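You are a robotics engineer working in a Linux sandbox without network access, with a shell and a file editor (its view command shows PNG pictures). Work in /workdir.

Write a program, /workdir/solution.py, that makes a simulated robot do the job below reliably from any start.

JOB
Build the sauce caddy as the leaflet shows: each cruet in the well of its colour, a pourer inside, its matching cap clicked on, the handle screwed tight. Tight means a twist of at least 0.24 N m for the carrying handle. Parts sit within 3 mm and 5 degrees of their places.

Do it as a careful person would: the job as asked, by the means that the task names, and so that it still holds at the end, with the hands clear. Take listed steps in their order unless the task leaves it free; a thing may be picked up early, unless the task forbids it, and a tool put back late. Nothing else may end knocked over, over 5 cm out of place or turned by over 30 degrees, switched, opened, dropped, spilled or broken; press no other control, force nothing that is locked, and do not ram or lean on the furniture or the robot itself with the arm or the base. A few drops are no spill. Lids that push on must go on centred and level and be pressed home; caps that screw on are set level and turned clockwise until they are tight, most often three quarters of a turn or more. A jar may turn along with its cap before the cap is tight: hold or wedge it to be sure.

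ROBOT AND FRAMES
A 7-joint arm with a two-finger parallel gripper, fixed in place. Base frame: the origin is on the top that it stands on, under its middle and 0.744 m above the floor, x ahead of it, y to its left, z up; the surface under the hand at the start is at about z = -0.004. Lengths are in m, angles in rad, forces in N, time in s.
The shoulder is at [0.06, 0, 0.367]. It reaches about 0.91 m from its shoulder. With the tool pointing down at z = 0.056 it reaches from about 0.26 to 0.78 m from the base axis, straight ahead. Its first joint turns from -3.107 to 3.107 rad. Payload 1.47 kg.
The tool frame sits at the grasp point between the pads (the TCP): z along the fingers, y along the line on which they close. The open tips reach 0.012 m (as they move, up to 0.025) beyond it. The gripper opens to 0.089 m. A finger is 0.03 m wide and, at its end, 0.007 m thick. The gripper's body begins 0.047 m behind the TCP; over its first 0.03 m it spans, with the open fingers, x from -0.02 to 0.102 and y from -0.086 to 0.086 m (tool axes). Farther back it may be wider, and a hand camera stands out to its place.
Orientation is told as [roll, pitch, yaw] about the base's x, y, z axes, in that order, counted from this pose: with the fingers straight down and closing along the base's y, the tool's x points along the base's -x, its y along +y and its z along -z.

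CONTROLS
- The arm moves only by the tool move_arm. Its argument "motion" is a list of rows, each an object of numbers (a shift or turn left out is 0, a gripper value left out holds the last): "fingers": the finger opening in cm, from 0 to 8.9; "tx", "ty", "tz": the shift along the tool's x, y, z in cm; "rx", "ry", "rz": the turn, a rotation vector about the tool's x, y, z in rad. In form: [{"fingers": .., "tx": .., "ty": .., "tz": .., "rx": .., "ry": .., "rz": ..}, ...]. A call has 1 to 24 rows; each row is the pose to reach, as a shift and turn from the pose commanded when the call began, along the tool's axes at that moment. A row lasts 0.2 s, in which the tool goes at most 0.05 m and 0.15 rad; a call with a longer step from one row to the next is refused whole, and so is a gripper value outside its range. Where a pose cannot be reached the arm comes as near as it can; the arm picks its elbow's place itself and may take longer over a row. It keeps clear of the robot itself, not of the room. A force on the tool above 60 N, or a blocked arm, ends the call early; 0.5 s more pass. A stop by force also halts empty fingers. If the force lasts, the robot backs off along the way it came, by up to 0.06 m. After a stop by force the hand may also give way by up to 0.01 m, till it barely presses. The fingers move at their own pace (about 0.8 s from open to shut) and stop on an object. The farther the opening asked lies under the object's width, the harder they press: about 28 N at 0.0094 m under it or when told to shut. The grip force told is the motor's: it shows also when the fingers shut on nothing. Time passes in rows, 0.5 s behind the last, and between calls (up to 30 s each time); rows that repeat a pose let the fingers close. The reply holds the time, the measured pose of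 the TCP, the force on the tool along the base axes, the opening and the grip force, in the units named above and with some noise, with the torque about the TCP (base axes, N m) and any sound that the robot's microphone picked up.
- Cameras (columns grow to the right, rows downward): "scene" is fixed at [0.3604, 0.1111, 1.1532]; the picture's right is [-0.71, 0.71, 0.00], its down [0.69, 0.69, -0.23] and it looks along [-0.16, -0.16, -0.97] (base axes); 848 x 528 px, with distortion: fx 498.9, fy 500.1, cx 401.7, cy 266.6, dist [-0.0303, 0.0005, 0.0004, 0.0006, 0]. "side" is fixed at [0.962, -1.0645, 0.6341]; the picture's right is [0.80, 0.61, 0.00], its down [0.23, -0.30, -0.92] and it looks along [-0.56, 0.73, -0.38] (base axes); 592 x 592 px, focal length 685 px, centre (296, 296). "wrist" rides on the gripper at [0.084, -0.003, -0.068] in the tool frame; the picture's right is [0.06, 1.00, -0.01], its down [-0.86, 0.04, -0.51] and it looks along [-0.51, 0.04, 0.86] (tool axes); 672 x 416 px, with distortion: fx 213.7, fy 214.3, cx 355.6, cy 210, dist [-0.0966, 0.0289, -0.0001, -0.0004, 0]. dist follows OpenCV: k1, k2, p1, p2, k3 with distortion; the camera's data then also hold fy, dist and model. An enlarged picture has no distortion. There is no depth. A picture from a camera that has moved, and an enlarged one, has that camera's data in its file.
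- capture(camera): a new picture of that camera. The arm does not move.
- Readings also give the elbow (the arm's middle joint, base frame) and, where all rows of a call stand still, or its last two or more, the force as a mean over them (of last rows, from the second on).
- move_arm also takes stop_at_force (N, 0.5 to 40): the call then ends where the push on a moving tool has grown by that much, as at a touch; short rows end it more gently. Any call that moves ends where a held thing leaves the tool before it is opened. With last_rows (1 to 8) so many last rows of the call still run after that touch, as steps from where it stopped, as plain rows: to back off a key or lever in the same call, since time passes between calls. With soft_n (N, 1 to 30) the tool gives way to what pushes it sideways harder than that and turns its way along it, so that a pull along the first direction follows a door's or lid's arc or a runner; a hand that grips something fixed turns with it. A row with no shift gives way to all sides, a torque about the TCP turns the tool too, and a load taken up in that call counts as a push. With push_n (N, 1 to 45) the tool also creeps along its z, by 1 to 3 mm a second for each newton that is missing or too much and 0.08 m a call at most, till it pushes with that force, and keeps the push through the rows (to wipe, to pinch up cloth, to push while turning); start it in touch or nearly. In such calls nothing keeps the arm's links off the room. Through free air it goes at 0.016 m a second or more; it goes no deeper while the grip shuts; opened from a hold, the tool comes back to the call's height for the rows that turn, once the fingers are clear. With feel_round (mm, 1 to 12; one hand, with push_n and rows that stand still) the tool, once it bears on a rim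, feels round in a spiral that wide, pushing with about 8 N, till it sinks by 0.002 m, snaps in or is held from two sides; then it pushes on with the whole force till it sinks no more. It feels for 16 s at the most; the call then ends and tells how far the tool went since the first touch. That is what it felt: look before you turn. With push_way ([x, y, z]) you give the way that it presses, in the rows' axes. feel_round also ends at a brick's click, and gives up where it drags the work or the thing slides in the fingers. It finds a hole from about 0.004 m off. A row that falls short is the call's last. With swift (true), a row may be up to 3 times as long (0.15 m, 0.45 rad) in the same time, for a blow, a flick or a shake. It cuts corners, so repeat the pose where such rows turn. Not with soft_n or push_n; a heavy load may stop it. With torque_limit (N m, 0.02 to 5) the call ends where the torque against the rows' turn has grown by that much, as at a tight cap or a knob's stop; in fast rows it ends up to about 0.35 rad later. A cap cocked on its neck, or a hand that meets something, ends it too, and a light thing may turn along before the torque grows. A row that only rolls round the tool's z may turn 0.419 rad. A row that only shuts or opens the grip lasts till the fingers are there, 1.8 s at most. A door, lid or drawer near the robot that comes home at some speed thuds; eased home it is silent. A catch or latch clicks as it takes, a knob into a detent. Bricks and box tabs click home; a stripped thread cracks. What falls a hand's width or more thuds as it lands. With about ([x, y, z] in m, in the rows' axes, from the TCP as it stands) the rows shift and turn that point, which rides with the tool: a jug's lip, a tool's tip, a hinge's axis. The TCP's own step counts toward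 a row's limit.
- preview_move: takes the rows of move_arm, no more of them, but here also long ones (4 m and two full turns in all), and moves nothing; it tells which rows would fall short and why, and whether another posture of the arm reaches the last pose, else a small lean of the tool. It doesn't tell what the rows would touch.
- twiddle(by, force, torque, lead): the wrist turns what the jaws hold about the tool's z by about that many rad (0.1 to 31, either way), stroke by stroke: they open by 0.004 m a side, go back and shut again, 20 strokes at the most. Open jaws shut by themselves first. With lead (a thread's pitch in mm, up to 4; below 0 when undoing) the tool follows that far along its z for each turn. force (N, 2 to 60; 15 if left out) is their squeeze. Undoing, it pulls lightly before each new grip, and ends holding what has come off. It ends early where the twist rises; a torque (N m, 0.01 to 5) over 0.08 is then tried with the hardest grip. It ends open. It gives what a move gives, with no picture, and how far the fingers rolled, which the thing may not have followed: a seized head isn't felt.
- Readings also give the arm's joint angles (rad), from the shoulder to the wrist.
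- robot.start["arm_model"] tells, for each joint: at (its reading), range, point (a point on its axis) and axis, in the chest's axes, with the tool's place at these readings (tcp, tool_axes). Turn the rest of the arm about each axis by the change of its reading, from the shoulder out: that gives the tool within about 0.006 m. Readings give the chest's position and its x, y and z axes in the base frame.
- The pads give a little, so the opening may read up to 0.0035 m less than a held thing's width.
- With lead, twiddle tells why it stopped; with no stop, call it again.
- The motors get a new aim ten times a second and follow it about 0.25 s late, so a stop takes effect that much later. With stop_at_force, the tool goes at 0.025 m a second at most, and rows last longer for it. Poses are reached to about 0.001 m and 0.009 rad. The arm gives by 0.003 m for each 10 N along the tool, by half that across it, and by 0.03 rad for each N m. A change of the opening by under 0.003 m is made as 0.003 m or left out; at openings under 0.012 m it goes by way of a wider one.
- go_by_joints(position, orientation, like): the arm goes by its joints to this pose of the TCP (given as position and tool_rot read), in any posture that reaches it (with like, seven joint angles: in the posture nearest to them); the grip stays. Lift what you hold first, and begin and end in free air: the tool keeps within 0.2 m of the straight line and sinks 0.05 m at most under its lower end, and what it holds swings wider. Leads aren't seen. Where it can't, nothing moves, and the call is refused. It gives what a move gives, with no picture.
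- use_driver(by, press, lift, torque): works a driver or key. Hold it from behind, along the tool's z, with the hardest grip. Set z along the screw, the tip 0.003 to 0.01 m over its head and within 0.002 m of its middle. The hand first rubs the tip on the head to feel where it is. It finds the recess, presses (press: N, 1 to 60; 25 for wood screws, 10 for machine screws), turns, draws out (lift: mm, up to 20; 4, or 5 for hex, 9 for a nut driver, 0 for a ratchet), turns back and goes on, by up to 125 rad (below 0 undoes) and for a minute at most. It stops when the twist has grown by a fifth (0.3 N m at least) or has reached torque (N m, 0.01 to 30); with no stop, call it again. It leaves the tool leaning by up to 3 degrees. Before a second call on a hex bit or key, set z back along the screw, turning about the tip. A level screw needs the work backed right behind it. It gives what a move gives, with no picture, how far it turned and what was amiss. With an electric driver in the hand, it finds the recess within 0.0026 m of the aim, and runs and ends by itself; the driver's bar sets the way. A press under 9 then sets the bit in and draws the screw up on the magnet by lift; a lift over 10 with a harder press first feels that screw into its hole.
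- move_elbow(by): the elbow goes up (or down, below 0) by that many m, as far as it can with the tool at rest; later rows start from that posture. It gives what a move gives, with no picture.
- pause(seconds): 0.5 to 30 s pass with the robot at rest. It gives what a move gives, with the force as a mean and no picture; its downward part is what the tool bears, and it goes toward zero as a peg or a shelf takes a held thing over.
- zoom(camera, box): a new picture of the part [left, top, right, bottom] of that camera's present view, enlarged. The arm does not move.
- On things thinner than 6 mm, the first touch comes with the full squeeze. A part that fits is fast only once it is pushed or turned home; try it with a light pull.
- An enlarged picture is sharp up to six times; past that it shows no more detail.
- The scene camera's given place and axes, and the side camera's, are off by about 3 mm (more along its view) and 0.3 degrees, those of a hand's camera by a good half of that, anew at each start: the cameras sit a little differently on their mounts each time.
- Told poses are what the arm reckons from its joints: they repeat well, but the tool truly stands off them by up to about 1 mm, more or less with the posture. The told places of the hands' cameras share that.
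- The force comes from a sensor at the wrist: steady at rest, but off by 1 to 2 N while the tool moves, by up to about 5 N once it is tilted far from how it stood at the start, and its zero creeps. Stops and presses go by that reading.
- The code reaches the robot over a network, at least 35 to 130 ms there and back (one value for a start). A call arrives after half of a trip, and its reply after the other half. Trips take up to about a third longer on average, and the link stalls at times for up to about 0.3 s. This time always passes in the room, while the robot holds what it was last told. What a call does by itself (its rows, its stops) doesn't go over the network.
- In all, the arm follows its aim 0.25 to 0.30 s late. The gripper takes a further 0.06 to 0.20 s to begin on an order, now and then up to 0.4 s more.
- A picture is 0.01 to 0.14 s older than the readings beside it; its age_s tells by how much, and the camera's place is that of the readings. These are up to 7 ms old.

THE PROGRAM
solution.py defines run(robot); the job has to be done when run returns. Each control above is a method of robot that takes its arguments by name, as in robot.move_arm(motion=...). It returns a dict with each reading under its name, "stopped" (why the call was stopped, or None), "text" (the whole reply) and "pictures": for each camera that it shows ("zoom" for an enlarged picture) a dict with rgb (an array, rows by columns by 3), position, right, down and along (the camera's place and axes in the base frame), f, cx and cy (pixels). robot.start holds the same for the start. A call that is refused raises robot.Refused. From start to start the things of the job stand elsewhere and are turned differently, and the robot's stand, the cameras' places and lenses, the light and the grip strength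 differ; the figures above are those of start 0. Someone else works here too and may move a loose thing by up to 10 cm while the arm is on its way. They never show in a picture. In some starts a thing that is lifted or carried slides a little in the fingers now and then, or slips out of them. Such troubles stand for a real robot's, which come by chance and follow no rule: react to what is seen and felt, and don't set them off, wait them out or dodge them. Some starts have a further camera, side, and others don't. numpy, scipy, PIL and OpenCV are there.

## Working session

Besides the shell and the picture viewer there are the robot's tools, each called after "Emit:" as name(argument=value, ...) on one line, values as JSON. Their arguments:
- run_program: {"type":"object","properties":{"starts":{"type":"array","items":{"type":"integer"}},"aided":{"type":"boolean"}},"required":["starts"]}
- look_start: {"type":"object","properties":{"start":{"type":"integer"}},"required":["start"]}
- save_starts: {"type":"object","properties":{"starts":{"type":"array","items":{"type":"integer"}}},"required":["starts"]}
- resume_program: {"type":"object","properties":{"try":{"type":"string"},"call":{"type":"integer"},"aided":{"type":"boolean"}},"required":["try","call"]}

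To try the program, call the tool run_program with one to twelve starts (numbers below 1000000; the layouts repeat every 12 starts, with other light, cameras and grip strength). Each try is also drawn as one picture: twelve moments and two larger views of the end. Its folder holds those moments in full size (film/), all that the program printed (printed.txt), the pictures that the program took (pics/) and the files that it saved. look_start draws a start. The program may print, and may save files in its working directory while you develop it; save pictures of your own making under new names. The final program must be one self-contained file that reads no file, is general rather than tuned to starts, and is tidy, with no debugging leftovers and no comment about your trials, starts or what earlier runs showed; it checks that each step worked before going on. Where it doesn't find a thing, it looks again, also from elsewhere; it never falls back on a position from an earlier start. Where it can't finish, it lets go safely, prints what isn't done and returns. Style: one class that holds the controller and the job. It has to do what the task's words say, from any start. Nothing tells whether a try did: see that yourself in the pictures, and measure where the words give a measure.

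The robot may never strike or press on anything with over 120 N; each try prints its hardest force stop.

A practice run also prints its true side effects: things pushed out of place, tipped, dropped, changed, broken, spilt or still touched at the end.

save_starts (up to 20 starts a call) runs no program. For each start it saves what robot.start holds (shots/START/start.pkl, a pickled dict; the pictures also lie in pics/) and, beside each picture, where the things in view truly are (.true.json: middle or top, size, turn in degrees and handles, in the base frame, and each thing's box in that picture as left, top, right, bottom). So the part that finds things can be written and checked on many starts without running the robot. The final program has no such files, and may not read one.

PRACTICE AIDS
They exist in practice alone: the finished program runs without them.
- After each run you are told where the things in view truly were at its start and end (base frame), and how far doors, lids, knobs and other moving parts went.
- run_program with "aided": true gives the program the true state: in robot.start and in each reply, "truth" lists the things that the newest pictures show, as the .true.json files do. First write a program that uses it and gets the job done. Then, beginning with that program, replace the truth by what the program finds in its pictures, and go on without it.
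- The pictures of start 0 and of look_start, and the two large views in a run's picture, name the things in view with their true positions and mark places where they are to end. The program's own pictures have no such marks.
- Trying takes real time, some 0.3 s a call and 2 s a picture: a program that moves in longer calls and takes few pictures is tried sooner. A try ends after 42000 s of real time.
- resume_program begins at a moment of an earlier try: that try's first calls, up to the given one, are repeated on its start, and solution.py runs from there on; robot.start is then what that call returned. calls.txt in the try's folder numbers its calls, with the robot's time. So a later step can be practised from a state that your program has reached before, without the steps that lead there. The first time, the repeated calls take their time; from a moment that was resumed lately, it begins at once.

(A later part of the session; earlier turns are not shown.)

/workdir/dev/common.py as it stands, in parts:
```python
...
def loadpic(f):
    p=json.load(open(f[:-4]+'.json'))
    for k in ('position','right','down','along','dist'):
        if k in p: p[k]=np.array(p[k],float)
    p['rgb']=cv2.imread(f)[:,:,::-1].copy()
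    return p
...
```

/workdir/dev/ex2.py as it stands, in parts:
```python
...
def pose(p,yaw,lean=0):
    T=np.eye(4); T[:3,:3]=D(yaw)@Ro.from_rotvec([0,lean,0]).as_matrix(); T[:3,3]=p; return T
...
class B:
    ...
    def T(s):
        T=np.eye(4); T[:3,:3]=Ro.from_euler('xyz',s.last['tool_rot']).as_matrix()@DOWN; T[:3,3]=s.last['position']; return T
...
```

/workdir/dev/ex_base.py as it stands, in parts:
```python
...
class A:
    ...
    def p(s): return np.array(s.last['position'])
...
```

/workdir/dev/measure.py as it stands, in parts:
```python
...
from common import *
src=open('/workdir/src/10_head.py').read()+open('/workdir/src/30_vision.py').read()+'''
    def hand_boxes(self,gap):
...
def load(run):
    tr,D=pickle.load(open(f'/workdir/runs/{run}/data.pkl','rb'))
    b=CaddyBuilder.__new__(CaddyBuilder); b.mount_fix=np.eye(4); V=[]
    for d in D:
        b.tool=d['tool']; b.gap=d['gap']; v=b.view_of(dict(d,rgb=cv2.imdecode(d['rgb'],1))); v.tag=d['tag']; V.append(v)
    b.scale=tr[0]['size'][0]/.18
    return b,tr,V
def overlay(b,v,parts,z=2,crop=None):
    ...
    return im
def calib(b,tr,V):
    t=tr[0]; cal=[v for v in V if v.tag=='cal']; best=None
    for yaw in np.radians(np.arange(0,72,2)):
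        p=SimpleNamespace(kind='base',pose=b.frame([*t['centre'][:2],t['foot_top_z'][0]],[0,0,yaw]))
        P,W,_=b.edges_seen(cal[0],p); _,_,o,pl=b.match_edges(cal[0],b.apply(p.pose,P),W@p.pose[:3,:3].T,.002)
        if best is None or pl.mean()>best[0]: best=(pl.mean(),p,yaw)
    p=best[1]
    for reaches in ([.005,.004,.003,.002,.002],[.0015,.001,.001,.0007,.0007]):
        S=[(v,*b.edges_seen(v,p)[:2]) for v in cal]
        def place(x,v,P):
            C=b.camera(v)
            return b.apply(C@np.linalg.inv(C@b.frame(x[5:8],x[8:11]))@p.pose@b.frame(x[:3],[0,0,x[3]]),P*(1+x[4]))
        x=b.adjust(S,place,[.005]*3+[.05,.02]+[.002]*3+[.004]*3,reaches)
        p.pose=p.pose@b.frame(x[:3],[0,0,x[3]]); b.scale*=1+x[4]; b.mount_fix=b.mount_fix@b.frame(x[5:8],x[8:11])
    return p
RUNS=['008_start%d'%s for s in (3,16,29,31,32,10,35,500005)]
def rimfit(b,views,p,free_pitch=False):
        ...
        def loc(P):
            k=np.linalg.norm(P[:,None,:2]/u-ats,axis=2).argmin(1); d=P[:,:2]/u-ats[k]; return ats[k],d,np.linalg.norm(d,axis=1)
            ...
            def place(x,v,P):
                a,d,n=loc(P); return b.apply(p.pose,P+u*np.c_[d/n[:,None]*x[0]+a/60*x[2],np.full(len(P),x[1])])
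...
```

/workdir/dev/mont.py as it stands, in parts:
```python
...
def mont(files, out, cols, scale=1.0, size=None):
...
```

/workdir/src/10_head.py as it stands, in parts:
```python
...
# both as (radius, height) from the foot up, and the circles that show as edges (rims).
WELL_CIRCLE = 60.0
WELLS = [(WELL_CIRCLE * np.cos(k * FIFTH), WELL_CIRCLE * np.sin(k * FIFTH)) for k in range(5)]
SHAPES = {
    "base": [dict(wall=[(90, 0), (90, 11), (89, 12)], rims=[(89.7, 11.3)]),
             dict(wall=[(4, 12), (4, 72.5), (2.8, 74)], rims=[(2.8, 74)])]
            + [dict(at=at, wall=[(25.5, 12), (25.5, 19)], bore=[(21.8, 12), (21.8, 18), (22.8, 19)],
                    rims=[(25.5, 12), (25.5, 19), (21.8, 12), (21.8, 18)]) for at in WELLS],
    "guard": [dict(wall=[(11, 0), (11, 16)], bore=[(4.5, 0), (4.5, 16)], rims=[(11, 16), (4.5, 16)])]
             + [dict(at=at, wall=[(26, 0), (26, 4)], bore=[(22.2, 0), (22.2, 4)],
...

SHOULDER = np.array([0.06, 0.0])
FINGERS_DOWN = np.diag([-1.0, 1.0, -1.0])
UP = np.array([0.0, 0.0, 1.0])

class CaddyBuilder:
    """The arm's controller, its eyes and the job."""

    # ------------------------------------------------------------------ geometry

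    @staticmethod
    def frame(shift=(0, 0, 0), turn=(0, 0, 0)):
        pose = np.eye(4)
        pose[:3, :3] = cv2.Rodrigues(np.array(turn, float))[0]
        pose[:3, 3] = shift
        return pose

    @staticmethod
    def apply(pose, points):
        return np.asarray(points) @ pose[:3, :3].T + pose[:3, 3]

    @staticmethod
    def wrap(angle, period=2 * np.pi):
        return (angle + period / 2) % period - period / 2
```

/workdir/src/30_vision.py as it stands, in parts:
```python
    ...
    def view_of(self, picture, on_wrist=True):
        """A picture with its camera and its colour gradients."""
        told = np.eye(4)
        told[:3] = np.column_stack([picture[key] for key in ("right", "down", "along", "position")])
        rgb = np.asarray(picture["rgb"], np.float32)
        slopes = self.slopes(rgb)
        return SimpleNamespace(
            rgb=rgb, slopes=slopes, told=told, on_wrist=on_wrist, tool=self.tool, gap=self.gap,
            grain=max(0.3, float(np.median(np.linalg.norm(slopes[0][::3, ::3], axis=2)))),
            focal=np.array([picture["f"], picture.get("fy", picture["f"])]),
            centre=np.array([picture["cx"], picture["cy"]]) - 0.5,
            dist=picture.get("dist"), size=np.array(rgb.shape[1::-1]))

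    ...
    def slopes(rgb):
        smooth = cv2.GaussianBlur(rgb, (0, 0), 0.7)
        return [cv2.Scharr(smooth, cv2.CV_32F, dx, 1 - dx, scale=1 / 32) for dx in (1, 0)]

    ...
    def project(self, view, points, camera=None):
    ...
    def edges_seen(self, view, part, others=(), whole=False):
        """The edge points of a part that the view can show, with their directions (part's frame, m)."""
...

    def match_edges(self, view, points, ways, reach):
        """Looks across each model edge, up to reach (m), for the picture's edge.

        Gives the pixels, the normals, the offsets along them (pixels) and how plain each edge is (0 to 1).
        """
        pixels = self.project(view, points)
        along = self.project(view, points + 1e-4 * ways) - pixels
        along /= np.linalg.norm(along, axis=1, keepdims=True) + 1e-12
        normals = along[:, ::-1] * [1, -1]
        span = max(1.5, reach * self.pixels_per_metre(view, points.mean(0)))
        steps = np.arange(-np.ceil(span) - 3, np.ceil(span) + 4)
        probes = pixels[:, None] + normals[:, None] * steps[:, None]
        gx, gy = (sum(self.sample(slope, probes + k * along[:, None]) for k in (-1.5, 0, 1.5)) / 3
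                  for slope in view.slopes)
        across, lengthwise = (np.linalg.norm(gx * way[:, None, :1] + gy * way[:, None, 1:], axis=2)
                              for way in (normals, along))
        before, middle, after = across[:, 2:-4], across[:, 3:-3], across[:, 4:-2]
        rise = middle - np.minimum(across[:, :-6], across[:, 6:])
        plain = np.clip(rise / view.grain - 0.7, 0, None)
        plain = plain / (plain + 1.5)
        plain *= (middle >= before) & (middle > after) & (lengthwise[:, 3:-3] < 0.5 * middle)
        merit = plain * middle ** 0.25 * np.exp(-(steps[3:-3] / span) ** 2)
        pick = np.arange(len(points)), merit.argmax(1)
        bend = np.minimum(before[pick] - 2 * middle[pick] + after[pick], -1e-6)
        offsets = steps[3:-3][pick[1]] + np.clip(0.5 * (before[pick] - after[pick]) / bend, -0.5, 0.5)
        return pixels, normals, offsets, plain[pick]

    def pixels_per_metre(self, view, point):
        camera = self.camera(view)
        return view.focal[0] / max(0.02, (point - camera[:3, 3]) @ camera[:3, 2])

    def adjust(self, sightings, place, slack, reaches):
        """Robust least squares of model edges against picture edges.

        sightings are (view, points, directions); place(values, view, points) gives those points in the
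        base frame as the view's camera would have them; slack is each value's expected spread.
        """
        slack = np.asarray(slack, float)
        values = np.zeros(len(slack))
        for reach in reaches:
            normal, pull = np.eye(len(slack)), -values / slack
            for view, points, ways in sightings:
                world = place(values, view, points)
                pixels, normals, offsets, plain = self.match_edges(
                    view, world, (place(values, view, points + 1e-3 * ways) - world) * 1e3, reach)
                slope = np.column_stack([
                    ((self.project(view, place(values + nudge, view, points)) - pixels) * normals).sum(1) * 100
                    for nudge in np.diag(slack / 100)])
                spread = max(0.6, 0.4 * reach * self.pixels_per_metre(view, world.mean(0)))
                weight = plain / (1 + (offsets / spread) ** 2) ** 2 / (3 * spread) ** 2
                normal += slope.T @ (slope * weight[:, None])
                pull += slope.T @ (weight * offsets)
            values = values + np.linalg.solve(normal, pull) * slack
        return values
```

```bash
cd /workdir; sed -i 's/WELL_CIRCLE = 60.0/WELL_CIRCLE = 58.0/' src/10_head.py; sed -i 's/a\/60\*x/a\/58*x/; s/\[60+x/[58+x/' dev/measure.py; cat > /tmp/t.py <<'E'
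import sys; sys.path.insert(0,'/workdir/dev')
from measure import *
def setbase(h,rh=7):
    SHAPES['base']=[dict(wall=[(89, 0), (89, h-3), (86, h)], rims=[(88, h-1.5)]),dict(wall=[(4, h), (4, 72.5), (2.8, 74)], rims=[(2.8, 74)])]+[dict(at=at, wall=[(26, h), (26, h+rh)], bore=[(22, h), (22, h+rh-1.5), (23.5, h+rh)],rims=[(26, h), (26, h+rh), (22, h), (22, h+rh-1.5)]) for at in WELLS]
setbase(19)
for run in RUNS:
    b,tr,V=load(run); s0=b.scale; p=calib(b,tr,V); t=tr[0]
    print(run[9:],'%.4f %.4f'%(s0,b.scale),(p.pose[:3,3]-[*t['centre'][:2],t['foot_top_z'][0]])*1e3,round((np.degrees(np.arctan2(p.pose[1,0],p.pose[0,0]))-t['yaw'])%72,1),b.mount_fix[:3,3]*1e3,cv2.Rodrigues(b.mount_fix[:3,:3])[0].ravel()*1e3)
    cal=[v for v in V if v.tag=='cal']
    print('   ',rimfit(b,cal,p))
mont([overlay(b,cal[i],[p],2.,(750,750)) for i in (1,3)],'/tmp/a.png',2)
E
python3 /tmp/t.py
```

```text
3 1.0667 1.0788 [ 0.37 -0.06 -0.49] 18.0 [-1.24 -0.45 -2.4 ] [-1.79  0.91  0.37]
    [88.47 17.7   2.89 74.04 26.01 18.32 57.79 26.13 26.12 57.73 21.89 18.72 57.64 21.76 24.81 57.68]
16 1.0389 1.0445 [-0.53  0.53 -0.05] 17.4 [ 0.02 -1.47 -1.63] [-1.48 -2.21  2.32]
    [88.37 17.46  2.95 74.09 26.01 18.8  57.49 26.06 26.35 57.49 22.14 18.39 57.58 21.74 24.95 57.54]
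29 0.9611 0.9588 [-0.07  0.23 -0.04] 19.1 [-0.96 -0.31  0.48] [ 0.76 -0.86  0.35]
    [87.99 17.91  2.4  74.03 25.92 19.17 58.17 25.92 26.03 58.06 22.07 19.14 58.01 22.05 24.42 57.97]
31 1.0056 1.0143 [-0.76  0.77 -1.02] 17.6 [-1.4  -0.68  0.18] [-1.07 -0.88 -1.17]
    [87.71 18.54  2.89 74.29 26.25 18.78 57.8  26.26 25.95 57.85 21.93 18.77 57.84 21.82 24.69 57.83]
32 0.9444 0.9462 [0.58 0.27 0.19] 18.1 [-0.56 -0.49 -0.39] [ 2.02  0.06 -1.92]
    [87.77 18.67  2.95 74.48 26.34 18.87 57.74 26.28 26.02 57.91 21.83 18.94 57.89 21.82 24.67 57.91]
10 0.9389 0.9409 [-0.    0.04 -0.66] 17.2 [-0.3  -0.72  0.06] [ 1.85 -1.95  1.64]
    [88.03 17.46  2.8  73.73 25.92 20.07 57.84 25.87 25.88 57.95 22.22 18.97 57.9  22.14 24.35 57.92]
35 0.9278 0.9362 [-0.47 -0.18 -0.61] 18.1 [ 0.33 -1.04 -0.47] [ 0.7  -0.24  3.18]
    [87.63 18.67  2.9  74.31 26.33 18.76 57.78 26.25 26.04 57.82 21.8  18.81 57.72 21.77 24.81 57.73]
500005 1.0833 1.0890 [-0.49  0.25  0.18] 18.0 [-1.53 -0.83 -2.98] [-1.99  0.09  2.4 ]
    [88.17 17.84  2.87 74.1  26.23 18.9  57.67 26.19 26.07 57.7  21.77 19.03 57.58 21.7  24.81 57.62]
```

View /tmp/a.png

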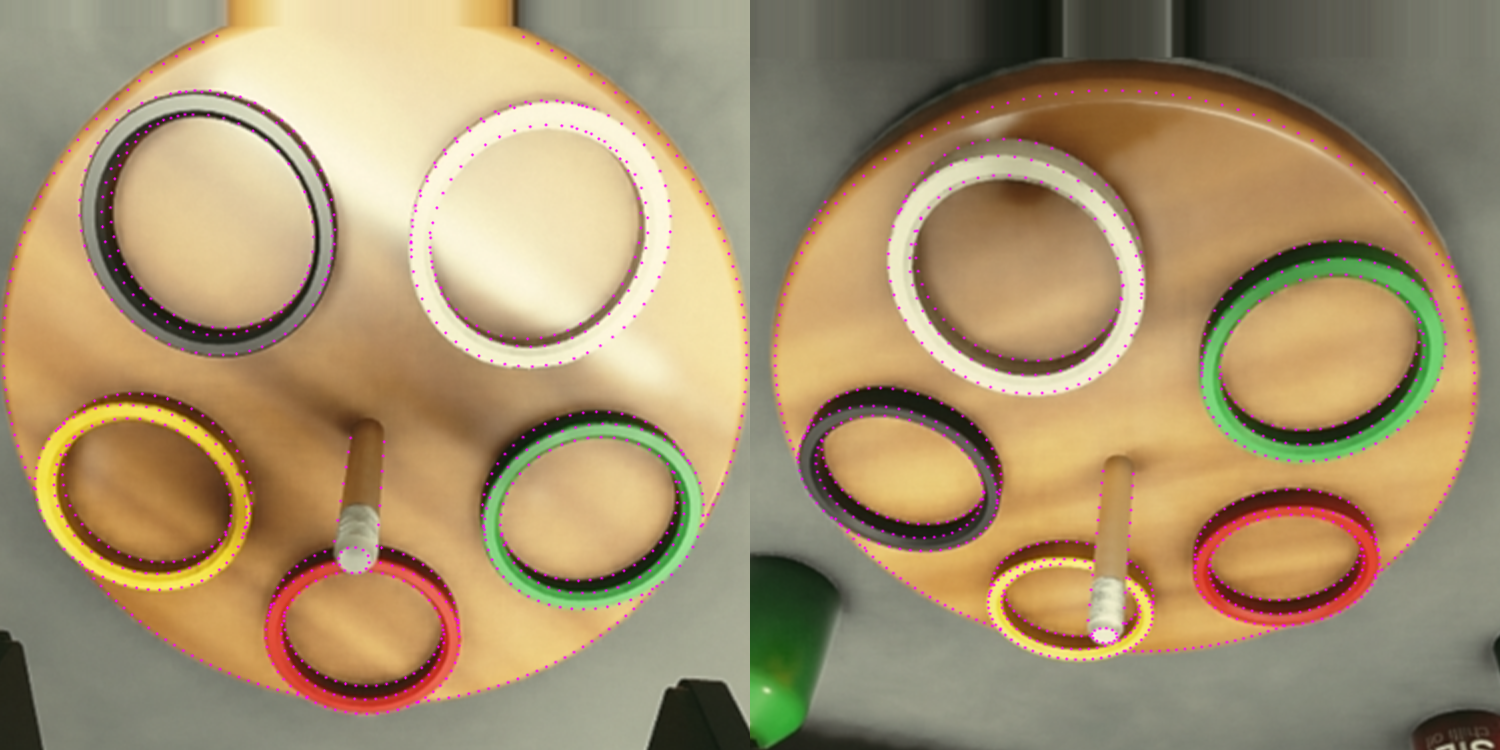

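```bash
cd /workdir; python3 - <<'E'
s=open('src/30_vision.py').read()
s=s[:s.index('    def match_edges')]
s=s.replace('''        slopes = self.slopes(rgb)
        return SimpleNamespace(
            rgb=rgb, slopes=slopes, told=told, on_wrist=on_wrist, tool=self.tool, gap=self.gap,
            grain=max(0.3, float(np.median(np.linalg.norm(slopes[0][::3, ::3], axis=2)))),
''','''        slopes = self.slopes(rgb)
        grain = max(0.3, float(np.median(np.linalg.norm(slopes[0][::3, ::3], axis=2))))
        return SimpleNamespace(
            rgb=rgb, slopes=slopes, grain=grain, field=self.edge_field(slopes, grain),
            told=told, on_wrist=on_wrist, tool=self.tool, gap=self.gap,
''')
s=s.replace('''    @staticmethod
    def sample(''','''    @staticmethod
    def edge_field(slopes, grain):
        """Per pixel, how plain an edge is (0 to 1) times the cosine and sine of twice its normal's angle."""
        gx, gy = slopes
        xx, yy, xy = (gx * gx).sum(2), (gy * gy).sum(2), (gx * gy).sum(2)
        size = np.sqrt(xx + yy)
        ridge = np.clip(size - cv2.GaussianBlur(size, (0, 0), 2.5) - 0.5 * grain, 0, None)
        plain = ridge / (ridge + 1.5 * grain + 0.1 * size) / (xx + yy + 1e-6)
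        return cv2.GaussianBlur(np.dstack([(xx - yy) * plain, 2 * xy * plain]), (0, 0), 0.6)

    @staticmethod
    def sample(''')
s+='''    def pixels_per_metre(self, view, point):
        camera = self.camera(view)
        return view.focal[0] / max(0.02, (point - camera[:3, 3]) @ camera[:3, 2])

    def drawn(self, view, poses, points, ways):
        """Pixels and unit normals of a part's edges, for one pose or a stack of them."""
        turn = np.swapaxes(poses[..., :3, :3], -1, -2)
        world = points @ turn + poses[..., None, :3, 3]
        pixels = self.project(view, world)
        along = self.project(view, world + 1e-4 * ways @ turn) - pixels
        return pixels, along[..., ::-1] * [1, -1] / (np.linalg.norm(along, axis=-1, keepdims=True) + 1e-12)

    def rate_poses(self, view, poses, points, ways, step):
        """How well each of many poses, about step (m) apart, lies on the picture's edges."""
        thin = slice(None, None, len(points) // 250 + 1)
        pixels, normals = self.drawn(view, poses, points[thin], ways[thin])
        blur = 0.4 * step * self.pixels_per_metre(view, self.apply(poses[0], points.mean(0)))
        field = self.sample(cv2.GaussianBlur(view.field, (0, 0), blur) if blur > 0.7 else view.field, pixels)
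        nx, ny = normals[..., 0], normals[..., 1]
        return (field[..., 0] * (nx * nx - ny * ny) + field[..., 1] * 2 * nx * ny).mean(1)

    def match_edges(self, view, pose, points, ways, reach):
        """Looks across each model edge, about as far as reach (m), for the picture's edge."""
        pixels, normals = self.drawn(view, pose, points, ways)
        along = normals[:, ::-1] * [-1, 1]
        span = max(1.5, reach * self.pixels_per_metre(view, self.apply(pose, points.mean(0))))
        steps = np.arange(-np.ceil(span) - 3, np.ceil(span) + 4)
        probes = pixels[:, None] + normals[:, None] * steps[:, None]
        gx, gy = (sum(self.sample(slope, probes + k * along[:, None]) for k in (-1.5, 0, 1.5)) / 3
                  for slope in view.slopes)
        across, lengthwise = (np.linalg.norm(gx * way[:, None, :1] + gy * way[:, None, 1:], axis=2)
                              for way in (normals, along))
        before, middle, after = across[:, 2:-4], across[:, 3:-3], across[:, 4:-2]
        plain = np.clip((middle - np.minimum(across[:, :-6], across[:, 6:])) / view.grain - 0.7, 0, None)
        plain = plain / (plain + 1.5)
        plain *= (middle >= before) & (middle > after) & (lengthwise[:, 3:-3] < 0.5 * middle)
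        merit = plain * middle ** 0.25 * np.exp(-(steps[3:-3] / span) ** 2)
        pick = np.arange(len(points)), merit.argmax(1)
        bend = np.minimum(before[pick] - 2 * middle[pick] + after[pick], -1e-6)
        offsets = steps[3:-3][pick[1]] + np.clip(0.5 * (before[pick] - after[pick]) / bend, -0.5, 0.5)
        return SimpleNamespace(view=view, points=points, normals=normals,
                               pixels=pixels + normals * offsets[:, None],
                               weights=plain[pick] / (1 + (offsets / (0.7 * span)) ** 4))

    @staticmethod
    def solve(matches, draw, slack, values=None):
        """Least squares for the values that put draw(values, match) on the matched edges.

        slack is each value's expected spread about zero.
        """
        slack = np.asarray(slack, float)
        values = np.zeros(len(slack)) if values is None else values
        for _ in range(2):
            normal, pull = np.eye(len(slack)), -values / slack
            for match in matches:
                miss, *nudged = (((match.pixels - draw(values + nudge, match)) * match.normals).sum(1)
                                 for nudge in [0, *np.diag(slack / 100)])
                slope = (miss - np.array(nudged)) * 100
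                normal += (slope * match.weights / 9) @ slope.T
                pull += (slope * match.weights / 9) @ miss
            values = values + np.linalg.solve(normal, pull) * slack
        return values

    def fit(self, view, part, search=0.006, rise=0.0, tilt=0.0, others=(), trials=None):
        """Fits a part near its pose and gives a copy with the new pose and a score from 0 to 1.

        search is how far to slide it level first (unless trial poses are given); rise (m) and
        tilt (rad) are how far its height and its axis are expected to be off.
        """
        found = SimpleNamespace(**{**vars(part), "score": 0.0, "shown": 0.0, "match": None})
        others = [other for other in others if other is not part]
        points, ways, _ = self.edges_seen(view, found, others)
        if len(points) < 12:
            return found
        step = max(0.0007, search / 10)
        if trials is None:
            offsets = np.arange(-round(search / step), round(search / step) + 1) * step
            trials = np.tile(part.pose, (len(offsets) ** 2, 1, 1))
            trials[:, :2, 3] += np.reshape(np.meshgrid(offsets, offsets), (2, -1)).T
        found.pose = start = trials[self.rate_poses(view, trials, points, ways, step).argmax()]
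        points, ways, found.shown = self.edges_seen(view, found, others)
        if len(points) < 12:
            return found
        pivot = self.apply(start, points.mean(0))

        def moved(values):
            return self.frame(pivot + values[:3], values[3:]) @ self.frame(-pivot) @ start

        spin = 0.1 if len(SHAPES[part.kind]) > 1 or abs(start[2, 2]) < 0.9 else 0.0
        values = None
        for reach in (0.0015, 0.001, 0.001, 0.0006, 0.0006):
            values = self.solve([self.match_edges(view, found.pose, points, ways, reach)],
                                lambda x, _: self.project(view, self.apply(moved(x), points)),
                                np.array([0.005, 0.005, rise, tilt, tilt, spin]) + 1e-6, values)
            found.pose = moved(values)
        found.match = self.match_edges(view, found.pose, points, ways, 0.0007)
        found.score = float(found.match.weights.mean())
        return found

    def fit_mount(self, sightings):
        """The wrist camera's true seat, the kit's size and the base's pose, from several fits of the base."""
        pose = sightings[-1].pose

        def draw(values, match):
            camera = self.camera(match.view) @ self.frame(values[7:10], values[10:])
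            placed = pose @ self.frame(values[:3], values[3:6])
            return self.project(match.view, self.apply(placed, match.points * (1 + values[6])), camera)

        values = self.solve([sighting.match for sighting in sightings], draw,
                            [0.01] * 3 + [0.002, 0.002, 0.05, 0.03] + [0.002] * 3 + [0.004] * 3)
        self.mount_fix = self.mount_fix @ self.frame(values[7:10], values[10:])
        self.scale *= 1 + values[6]
        return pose @ self.frame(values[:3], [0, 0, values[5]])

'''
open('src/30_vision.py','w').write(s)
s=open('src/10_head.py').read()
a=s.index('    "base": ['); c=s.index('    "guard"')
s=s[:a]+'''    "base": [dict(wall=[(89, 0), (89, 16), (86, 19)], rims=[(88, 17.8)]),
             dict(wall=[(4, 19), (4, 72.5), (2.8, 74)], rims=[(2.8, 74)])]
            + [dict(at=at, wall=[(26.2, 19), (26.2, 26)], bore=[(21.8, 19), (21.8, 24.7), (23.2, 26)],
                    rims=[(26.2, 19), (26.2, 26), (21.8, 19), (21.8, 24.7)]) for at in WELLS],
'''+s[c:]
open('src/10_head.py','w').write(s)
s=open('dev/measure.py').read()
a=s.index('def calib'); c=s.index('RUNS=')
s=s[:a]+'''def calib(b,tr,V):
    t=tr[0]; cal=[v for v in V if v.tag=='cal']
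    p=SimpleNamespace(kind='base',pose=b.frame([*t['centre'][:2],t['foot_top_z'][0]],[0,0,np.radians(t['yaw']+18)]))
    for k in range(3):
        F=[b.fit(v,p,rise=.005,tilt=.01) for v in cal]
        F[-1].pose=p.pose; p.pose=b.fit_mount(F)
    p.F=[b.fit(v,p,rise=.005) for v in cal]
    return p
'''+s[c:]
s=s[:s.index('            def place(x,v,P):\n                a,d')]+'''            def pl(x,P):
                a,d,n=loc(P); return P+u*np.c_[d/n[:,None]*x[0]+a/WELL_CIRCLE*x[2],np.full(len(P),x[1])]
            x=np.zeros(3)
            for reach in (.0015,.001,.0007,.0005,.0005):
                M=[]
                for v,P,W in S:
                    m=b.match_edges(v,p.pose,pl(x,P),W,reach); m.points=P; M.append(m)
                x=b.solve(M,lambda x,m:b.project(m.view,b.apply(p.pose,pl(x,m.points))),[3,3,3],x)
            out.append([r+x[0],z+x[1]]+([WELL_CIRCLE+x[2]] if 'at' in s else []))
    return np.concatenate(out)
if __name__=='__main__':
  R=[]
  for run in RUNS:
    b,tr,V=load(run); s0=b.scale; p=calib(b,tr,V); t=tr[0]
    print(run[9:],'%.4f'%(b.scale/s0),(p.pose[:3,3]-[*t['centre'][:2],t['foot_top_z'][0]])*1e3,b.mount_fix[:3,3]*1e3,cv2.Rodrigues(b.mount_fix[:3,:3])[0].ravel()*1e3,np.array([f.score for f in p.F]),np.std([f.pose[:3,3]*1e3 for f in p.F],0))
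    cal=[v for v in V if v.tag=='cal']
    R.append(rimfit(b,cal,p)*b.scale/s0)
  print(np.median(R,0)); print(np.std(R,0))
'''
open('dev/measure.py','w').write(s)
E
time python3 dev/measure.py
```

```text
3 0.9978 [ 0.45 -0.07  0.16] [ 0.29  0.5  -0.8 ] [ 3.53 -7.33  2.35] [0.75 0.77 0.71 0.75 0.75 0.75] [0.19 0.21 0.31]
16 0.9972 [-0.6   0.56 -0.47] [ 1.49 -1.74 -1.32] [-0.22 -9.83 11.49] [0.75 0.75 0.67 0.74 0.73 0.73] [0.11 0.12 0.16]
29 0.9989 [-0.35 -0.22 -0.34] [-4.18 -1.01 -2.04] [1.6  0.83 2.81] [0.7  0.72 0.64 0.72 0.68 0.69] [0.11 0.05 0.07]
31 1.0072 [-0.89  0.95 -1.61] [-0.22 -1.26  0.49] [-2.08 -7.19  5.04] [0.75 0.76 0.65 0.79 0.75 0.77] [0.18 0.08 0.24]
32 1.0032 [0.66 0.3  0.19] [-0.58 -0.77 -0.96] [ 0.42  0.34 -3.31] [0.75 0.77 0.73 0.78 0.79 0.76] [0.09 0.08 0.26]
10 1.0133 [-0.36  0.26 -0.07] [-0.42 -0.64 -2.02] [ 7.8  -7.26  5.54] [0.71 0.72 0.63 0.74 0.74 0.72] [0.31 0.22 0.42]
35 1.0061 [-0.53 -0.21 -1.02] [ 0.39 -1.17 -0.01] [ 1.67 -0.43  4.76] [0.77 0.75 0.69 0.8  0.76 0.74] [0.11 0.1  0.16]
500005 1.0009 [-0.61  0.29 -0.06] [-1.37 -0.56 -2.76] [ 0.34 -0.92  2.9 ] [0.79 0.77 0.7  0.79 0.76 0.74] [0.11 0.06 0.22]
[87.9  18.94  2.96 74.51 26.54 18.93 57.95 26.4  25.99 58.1  21.94 18.8  58.01 21.84 24.69 58.06]
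[0.56 0.09 0.05 0.53 0.15 0.21 0.33 0.15 0.11 0.31 0.15 0.15 0.31 0.1  0.1  0.33]
real	0m14.180s
user	0m13.811s
sys	0m0.572s
```

```bash
cd /workdir; sed -i 's/(26.2, 19), (26.2, 26)/(26.3, 19), (26.3, 26)/g; s/rims=\[(88, 17.8)\]/rims=[(87.8, 18.6)]/; s/(89, 0), (89, 16), (86, 19)/(88.5, 0), (88.5, 17), (87.4, 19)/' src/10_head.py; cat > /tmp/t.py <<'E'
import sys; sys.path.insert(0,'/workdir/dev')
from measure import *
for run in RUNS:
    b,tr,V=load(run); s0=b.scale; p=calib(b,tr,V); t=tr[0]
    cal=[v for v in V if v.tag=='cal']
    F=[b.fit(v,p,rise=.005,tilt=.01) for v in cal]
    G=[g for g in (b.fit(v,p,rise=.005,tilt=.01) for v in V[:12]) if g.shown>.5]
    for name,fs,ks,FF in (('no',1e-6,1e-6,F),('f',.02,1e-6,F),('no+s',1e-6,1e-6,F+G),('f+s',.02,1e-6,F+G),('fk+s',.02,.02,F+G)):
        def draw(x,m):
            C=b.camera(m.view)@b.frame(x[7:10],x[10:13])
            d=b.project(m.view,b.apply(p.pose@b.frame(x[:3],x[3:6]),m.points*(1+x[6])),C)-m.view.centre
            return d*(1+x[13]+x[14]*((d/m.view.focal)**2).sum(1,keepdims=True))+m.view.centre
        M=[f.match for f in FF]
        x=b.solve(M,draw,[0.01]*3+[0.002,0.002,0.05,0.03]+[0.002]*3+[0.01]*3+[fs,ks])
        rms=[np.sqrt(np.average((((m.pixels-draw(x,m))*m.normals).sum(1))**2,weights=m.weights)) for m in M]
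        X=b.mount_fix@b.frame(x[7:10],x[10:13])
        print(run[9:],name,'%.4f'%(b.scale*(1+x[6])/s0),'f,k',x[13:]*100,'z %.1f'%((p.pose[2,3]+x[2]-t['foot_top_z'][0])*1e3),np.round(X[:3,3]*1e3,1),np.round(cv2.Rodrigues(X[:3,:3])[0].ravel()*1e3,1),'%.3f'%np.mean(rms))
E
python3 /tmp/t.py
```

```text
3 no 1.0002 f,k [-0. -0.] z -0.0 [ 0.5  0.3 -1.3] [ 2.1 -8.4  4.2] 0.586
3 f 1.0003 f,k [-0.09 -0.  ] z -0.0 [ 0.4  0.2 -1.2] [ 1.9 -8.4  4.2] 0.586
3 no+s 0.9984 f,k [ 0. -0.] z -0.0 [-1.5 -0.6 -0.9] [-1.1  2.3 -3.3] 0.662
3 f+s 0.9995 f,k [ 0.48 -0.  ] z -0.2 [-1.5 -0.5 -2.1] [-0.4  2.2 -3.3] 0.645
3 fk+s 0.9995 f,k [ 0.48 -0.08] z -0.2 [-1.5 -0.5 -2. ] [-0.4  2.2 -3.3] 0.645
16 no 0.9990 f,k [ 0. -0.] z -0.6 [ 1.5 -2.1 -1.8] [ -1.7 -10.1  12.5] 0.505
16 f 0.9968 f,k [ 0.64 -0.  ] z -0.6 [ 1.6 -1.9 -2.6] [ -0.8 -10.3  12.6] 0.496
16 no+s 1.0012 f,k [ 0. -0.] z -0.7 [-0.4 -1.9 -2.3] [-0.8  0.3 -1.9] 0.532
16 f+s 1.0013 f,k [ 0.04 -0.  ] z -0.8 [-0.4 -1.9 -2.4] [-0.7  0.3 -1.9] 0.531
16 fk+s 1.0017 f,k [ 0.12 -0.84] z -0.8 [-0.4 -1.9 -2.3] [-0.9  0.3 -1.9] 0.526
29 no 1.0008 f,k [ 0. -0.] z -0.5 [-4.2 -1.3 -2.5] [-0.   0.8  3.1] 0.497
29 f 0.9998 f,k [ 0.3 -0. ] z -0.5 [-4.2 -1.2 -2.9] [0.8 0.8 3.1] 0.495
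29 no+s 1.0021 f,k [-0. -0.] z -0.6 [-4.4 -1.2 -2.8] [ 0.2  2.1 -0.2] 0.529
29 f+s 1.0021 f,k [-0.01 -0.  ] z -0.6 [-4.4 -1.2 -2.8] [ 0.2  2.1 -0.2] 0.529
29 fk+s 1.0024 f,k [ 0.04 -0.41] z -0.6 [-4.4 -1.3 -2.7] [ 0.1  2.1 -0.2] 0.526
31 no 1.0095 f,k [ 0. -0.] z -1.8 [-0.1 -1.6  0.1] [-3.4 -7.9  6.6] 0.497
31 f 1.0078 f,k [ 0.46 -0.  ] z -1.7 [-0.1 -1.4 -0.5] [-2.7 -7.7  6.6] 0.494
31 no+s 1.0046 f,k [ 0. -0.] z -1.5 [-1.2 -1.2  1.1] [-2.3 -2.4 -2.5] 0.544
31 f+s 1.0053 f,k [ 0.35 -0.  ] z -1.6 [-1.2 -1.1  0.2] [-2.1 -2.3 -2.5] 0.534
31 fk+s 1.0057 f,k [ 0.44 -0.9 ] z -1.6 [-1.2 -1.2  0.2] [-2.2 -2.3 -2.5] 0.531
32 no 1.0049 f,k [ 0. -0.] z 0.1 [-0.6 -1.  -1.3] [-0.8  0.3 -3.5] 0.466
32 f 1.0030 f,k [ 0.65 -0.  ] z 0.1 [-0.6 -0.7 -2.2] [ 0.8  0.4 -3.5] 0.456
32 no+s 1.0011 f,k [ 0. -0.] z 0.3 [-0.3 -0.7 -0.5] [ 1.  -1.9  2.6] 0.492
32 f+s 1.0018 f,k [ 0.28 -0.  ] z 0.2 [-0.3 -0.5 -1.3] [ 1.5 -1.9  2.5] 0.485
32 fk+s 1.0020 f,k [ 0.32 -0.28] z 0.2 [-0.3 -0.6 -1.2] [ 1.4 -1.9  2.5] 0.484
10 no 1.0138 f,k [-0. -0.] z -0.2 [-0.3 -0.8 -2.1] [ 6.9 -7.7  6.4] 0.657
10 f 1.0149 f,k [-0.29 -0.  ] z -0.2 [-0.3 -0.9 -1.7] [ 6.4 -7.7  6.5] 0.655
10 no+s 1.0084 f,k [0. 0.] z 0.0 [-1.6 -2.1 -1. ] [ 2.  -1.6 -1.3] 0.635
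10 f+s 1.0095 f,k [ 0.3 -0. ] z -0.1 [-1.5 -2.  -1.8] [ 2.3 -1.7 -1.3] 0.627
10 fk+s 1.0096 f,k [ 0.35 -0.2 ] z -0.1 [-1.5 -2.  -1.9] [ 2.3 -1.7 -1.4] 0.627
35 no 1.0078 f,k [ 0. -0.] z -1.1 [ 0.5 -1.4 -0.5] [ 0.4 -0.9  5.3] 0.471
35 f 1.0077 f,k [ 0.04 -0.  ] z -1.1 [ 0.5 -1.4 -0.5] [ 0.5 -0.9  5.3] 0.471
35 no+s 0.9989 f,k [0. 0.] z -0.6 [ 0.3 -1.8  1.4] [-0.3  1.   0.6] 0.560
35 f+s 1.0001 f,k [0.44 0.  ] z -0.8 [ 0.3 -1.6  0.2] [0.5 1.1 0.6] 0.547
35 fk+s 0.9999 f,k [0.41 0.26] z -0.8 [ 0.2 -1.6  0.1] [0.6 1.1 0.6] 0.546
500005 no 1.0029 f,k [ 0. -0.] z -0.2 [-1.4 -0.9 -3.3] [-1.2 -1.   3.3] 0.477
500005 f 1.0023 f,k [0.17 0.  ] z -0.1 [-1.4 -0.8 -3.6] [-1.  -1.   3.2] 0.476
500005 no+s 1.0005 f,k [0. 0.] z -0.0 [-1.7 -0.6 -2.8] [0.2 0.4 2.5] 0.517
500005 f+s 1.0008 f,k [0.16 0.  ] z -0.1 [-1.7 -0.5 -3.2] [0.4 0.4 2.5] 0.516
500005 fk+s 1.0005 f,k [0.1  0.35] z -0.0 [-1.7 -0.5 -3.2] [0.5 0.4 2.5] 0.514
```

```bash
cd /workdir; python3 - <<'E'
s=open('dev/measure.py').read()
s=s.replace('''        F[-1].pose=p.pose;''','''        F=[g for g in (b.fit(v,p,rise=.005,tilt=.01) for v in V[:12] if k) if g.shown>.5]+F
        F[-1].pose=p.pose;''')
open('dev/measure.py','w').write(s)
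E
cat > dev/dims.py <<'E'
import sys; sys.path.insert(0,'/workdir/dev')
from measure import *
def kind(n): return 'cap' if n.endswith('cap') else n.split()[-1]
def tpart(b,t,z):
    k=kind(t['name']); T=b.frame([*t['centre'][:2],z])
    if k=='handle':
        trials=np.array([b.frame([*t['centre'][:2],z+.0162*b.scale],[0,0,a])@b.frame(turn=[0,np.radians(87),0])@b.frame([0,0,-.045*b.scale]) for a in np.radians(np.arange(0,360,1.))])
    elif k=='guard': trials=np.array([T@b.frame(turn=[0,0,a]) for a in np.radians(np.arange(0,72,1.))])
    else: trials=None
    return SimpleNamespace(kind=k,pose=T),trials
if __name__=='__main__':
  R={}; ims={}
  for run in RUNS:
    b,tr,V=load(run); base=calib(b,tr,V); z=base.pose[2,3]
    for tag in {v.tag for v in V[18:]}:
        vs=[v for v in V if v.tag==tag]; t=min((t for t in tr if t['name']==tag),key=lambda t:np.linalg.norm(t['centre'][:2]-vs[0].tool[:2,3]))
        p,trials=tpart(b,t,z)
        if trials is not None:
            p.pose=max(trials[::2],key=lambda T:b.rate_poses(vs[1],T[None],*b.edges_seen(vs[1],SimpleNamespace(kind=p.kind,pose=T))[:2],.002)[0])
        F=[b.fit(v,p) for v in vs]; p=F[0]
        R.setdefault(p.kind,[]).append(np.r_[rimfit(b,vs,p),[f.score for f in F],np.linalg.norm((F[0].pose-F[1].pose)[:3,3])*1e3])
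        if run in ('008_start16','008_start10','008_start29'): ims.setdefault((p.kind,run[9:]),overlay(b,vs[0],[p],1.5 if p.kind in('guard','cruet','handle') else 3,(600,560)))
  for k,r in R.items(): print(k,len(r),np.median(r,0))
  mont([ims[k] for k in sorted(ims) if k[1]=='10'],'/tmp/a.png',3)
E
python3 dev/dims.py
```

```text
cruet 19 [20.97  2.05 11.69 75.55  8.2  74.7   0.7   0.67  0.33]
handle 5 [14.22  0.06 13.81  4.17 10.35 62.15 11.69 90.03  0.66  0.58  0.42]
pourer 8 [ 8.16  0.88 11.24  9.86 11.37 17.97  2.34 27.47  1.41 29.53  0.87  0.85  0.49]
guard 8 [10.79 16.21  4.44 16.1  26.57  5.2  57.83 22.67  5.23 57.82 26.24  1.88 58.2  22.66 -0.63 57.85  0.42  0.45  0.67]
sleeve 8 [ 8.99  1.08  8.8  25.74  4.68 24.66  0.83  0.77  0.61]
cap 13 [15.84  0.43 15.86 31.69  0.74  0.74  0.56]
```

View /tmp/a.png

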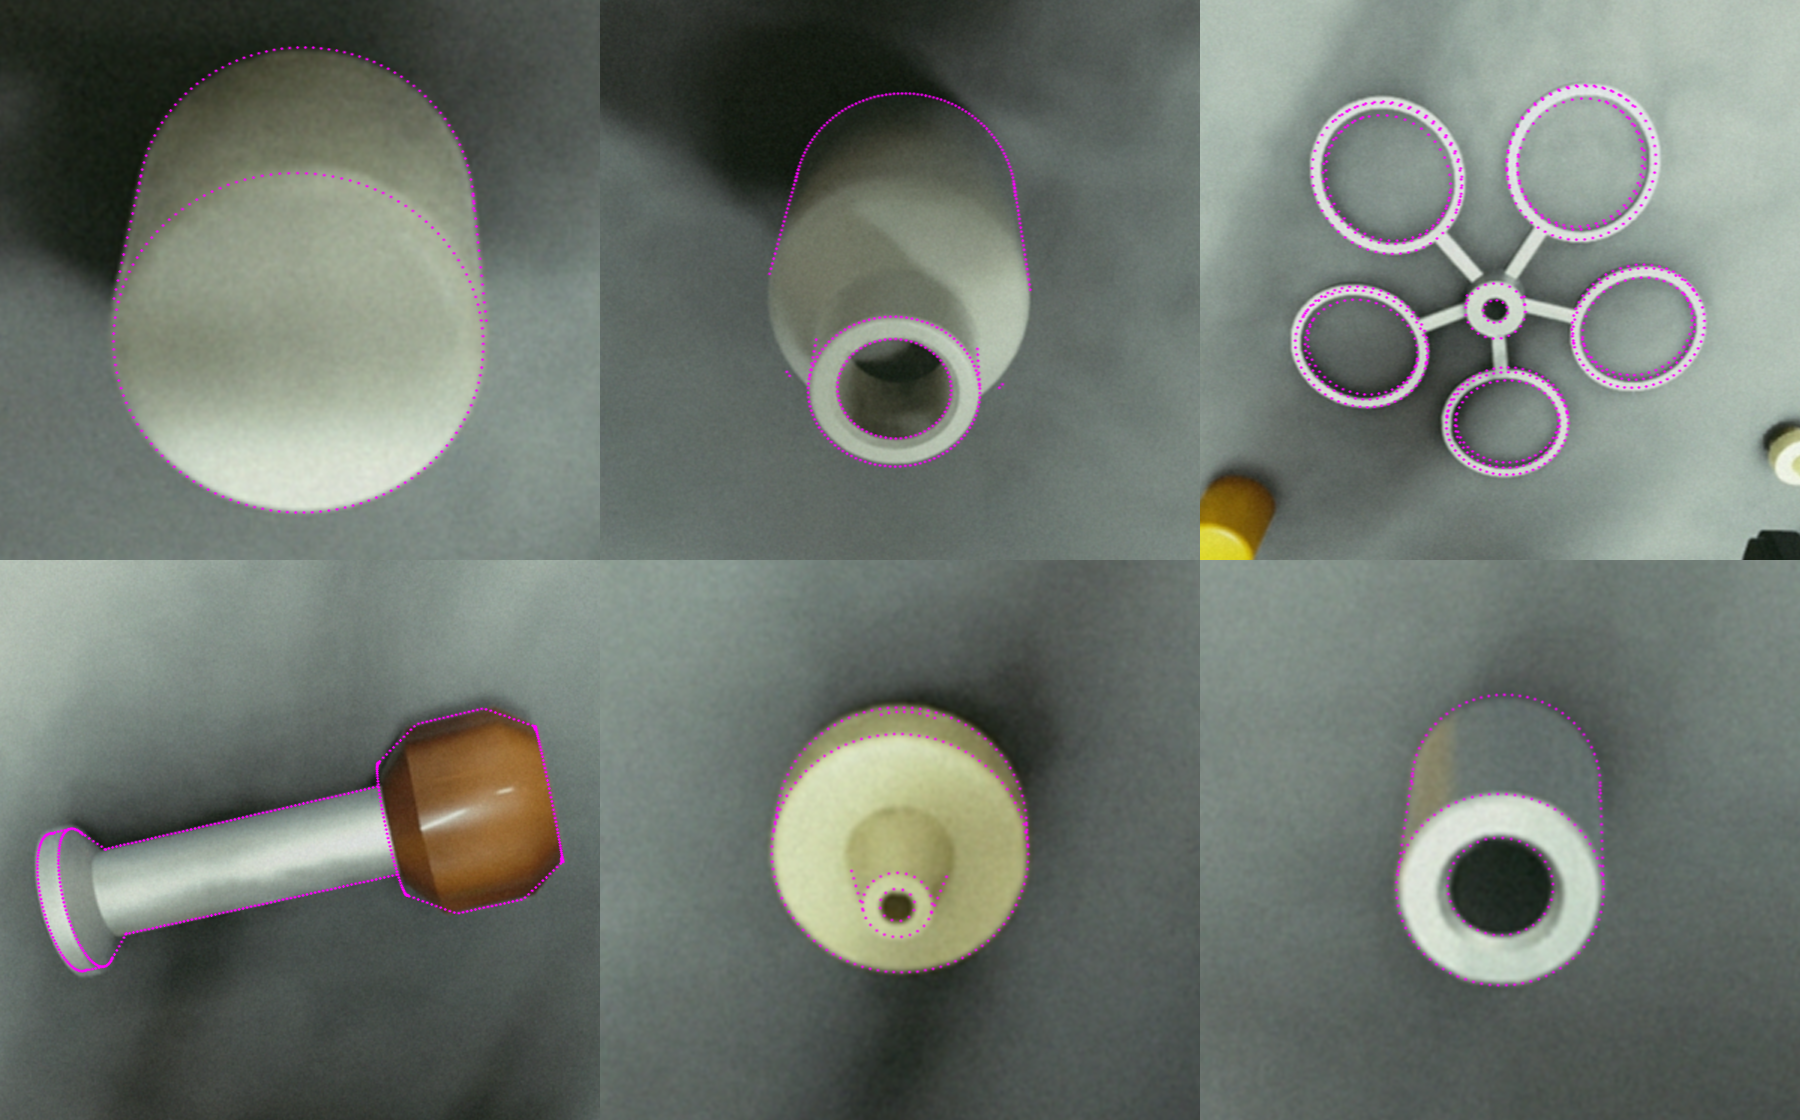

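```bash
cd /workdir; python3 - <<'E'
s=open('src/10_head.py').read()
a=s.index('    "guard": ['); c=s.index('}\n\nSHOULDER')
s=s[:a]+'''    "guard": [dict(wall=[(11, 0), (11, 16)], bore=[(4.5, 0), (4.5, 16)], rims=[(10.9, 16), (4.5, 16)])]
             + [dict(at=at, wall=[(26.8, 2), (26.8, 6)], bore=[(23, 2), (23, 6)],
                     rims=[(26.8, 6), (23, 6), (26.8, 2), (23, 2)]) for at in WELLS],
    "sleeve": [dict(wall=[(9, 0), (9, 25.5), (8.5, 26)], bore=[(4.65, 0), (4.65, 24.8), (5.7, 26)],
                    rims=[(9, 0.8), (8.8, 25.8), (4.65, 24.8)])],
    "cruet": [dict(wall=[(21, 0), (21, 52), (20, 55), (11.8, 63), (11.8, 76)],
                   bore=[(8.2, 20), (8.2, 74.7), (9.4, 76)],
                   rims=[(21, 2), (20.6, 53.5), (11.7, 75.7), (8.2, 74.7)])],
    "pourer": [dict(wall=[(7.7, 0), (7.7, 10), (11.4, 10), (11.4, 18), (4.8, 18), (2.9, 29)],
                    rims=[(7.7, 1), (11.4, 10), (11.4, 18), (4.8, 18), (2.9, 29), (1.4, 29)])],
    "cap": [dict(wall=[(16, 0), (16, 31.5), (14.5, 33)], bore=[(13, 0), (12.3, 1), (12.3, 30)],
                 rims=[(16, 0.3), (12.3, 1), (15.75, 32)])],
    "handle": [dict(wall=[(14, 0), (14, 4), (8, 9), (8, 62), (10.5, 62), (17, 70), (17, 82), (11.7, 90)],
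                    bore=[(5, 0), (4.3, 1), (4.3, 20)], rims=[(14, 0), (14, 4), (10.5, 62), (11.7, 90)])],
'''+s[c:]
open('src/10_head.py','w').write(s)
E
python3 dev/dims.py
cat > /tmp/t.py <<'E'
import sys; sys.path.insert(0,'/workdir/dev')
from dims import *
b,tr,V=load('008_start500005'); ims=[]
for i,name,c in ((1,'red cruet',None),(2,'pourer',[0.389,-0.217]),(3,'steel sleeve',None),(5,'five-ring guard',None),(6,'round caddy base',None),(4,'carrying handle',None)):
    v=b.view_of(loadpic(f'runs/005_start1/pics/00{i}_zoom.png'),False)
    t=[t for t in tr if t['name']==name and (c is None or np.allclose(t['centre'][:2],c,atol=.003))][0]
    p,trials=tpart(b,t,-.008)
    if p.kind=='base': p.pose=p.pose@b.frame(turn=[0,0,np.radians(t['yaw']+18)])
    if p.kind=='guard': p.pose=p.pose@b.frame(turn=[0,0,np.radians(t['yaw']+18)])
    if p.kind=='handle': p=max((b.fit(v,SimpleNamespace(kind='handle',pose=T),search=.015) for T in trials[::8]),key=lambda f:f.score)
    p=b.fit(v,p,search=.025); p=b.fit(v,p,search=.005); ims.append(overlay(b,v,[p],1))
mont(ims,'/tmp/a.png',3)
E
python3 /tmp/t.py
```

```text
sleeve 8 [ 9.01  1.17  8.8  25.65  4.7  24.55  0.88  0.85  0.52]
cruet 19 [21.03  2.15 20.29 50.18 11.67 75.68  8.21 74.66  0.61  0.58  0.29]
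guard 8 [10.81 16.13  4.43 16.09 26.74  5.35 57.88 22.99  5.07 57.94 26.69  4.19 57.93 23.15  4.46 57.9   0.7   0.77  0.69]
pourer 8 [ 7.7   1.   11.24  9.63 11.38 17.87  4.9  18.29  2.29 27.27  1.4  29.45  0.91  0.87  0.42]
cap 13 [15.88  0.57 12.3   1.   15.87 31.36  0.81  0.71  0.45]
handle 5 [14.24 -0.02 13.84  4.13  9.61 61.89 11.67 89.9   0.75  0.66  0.23]
```

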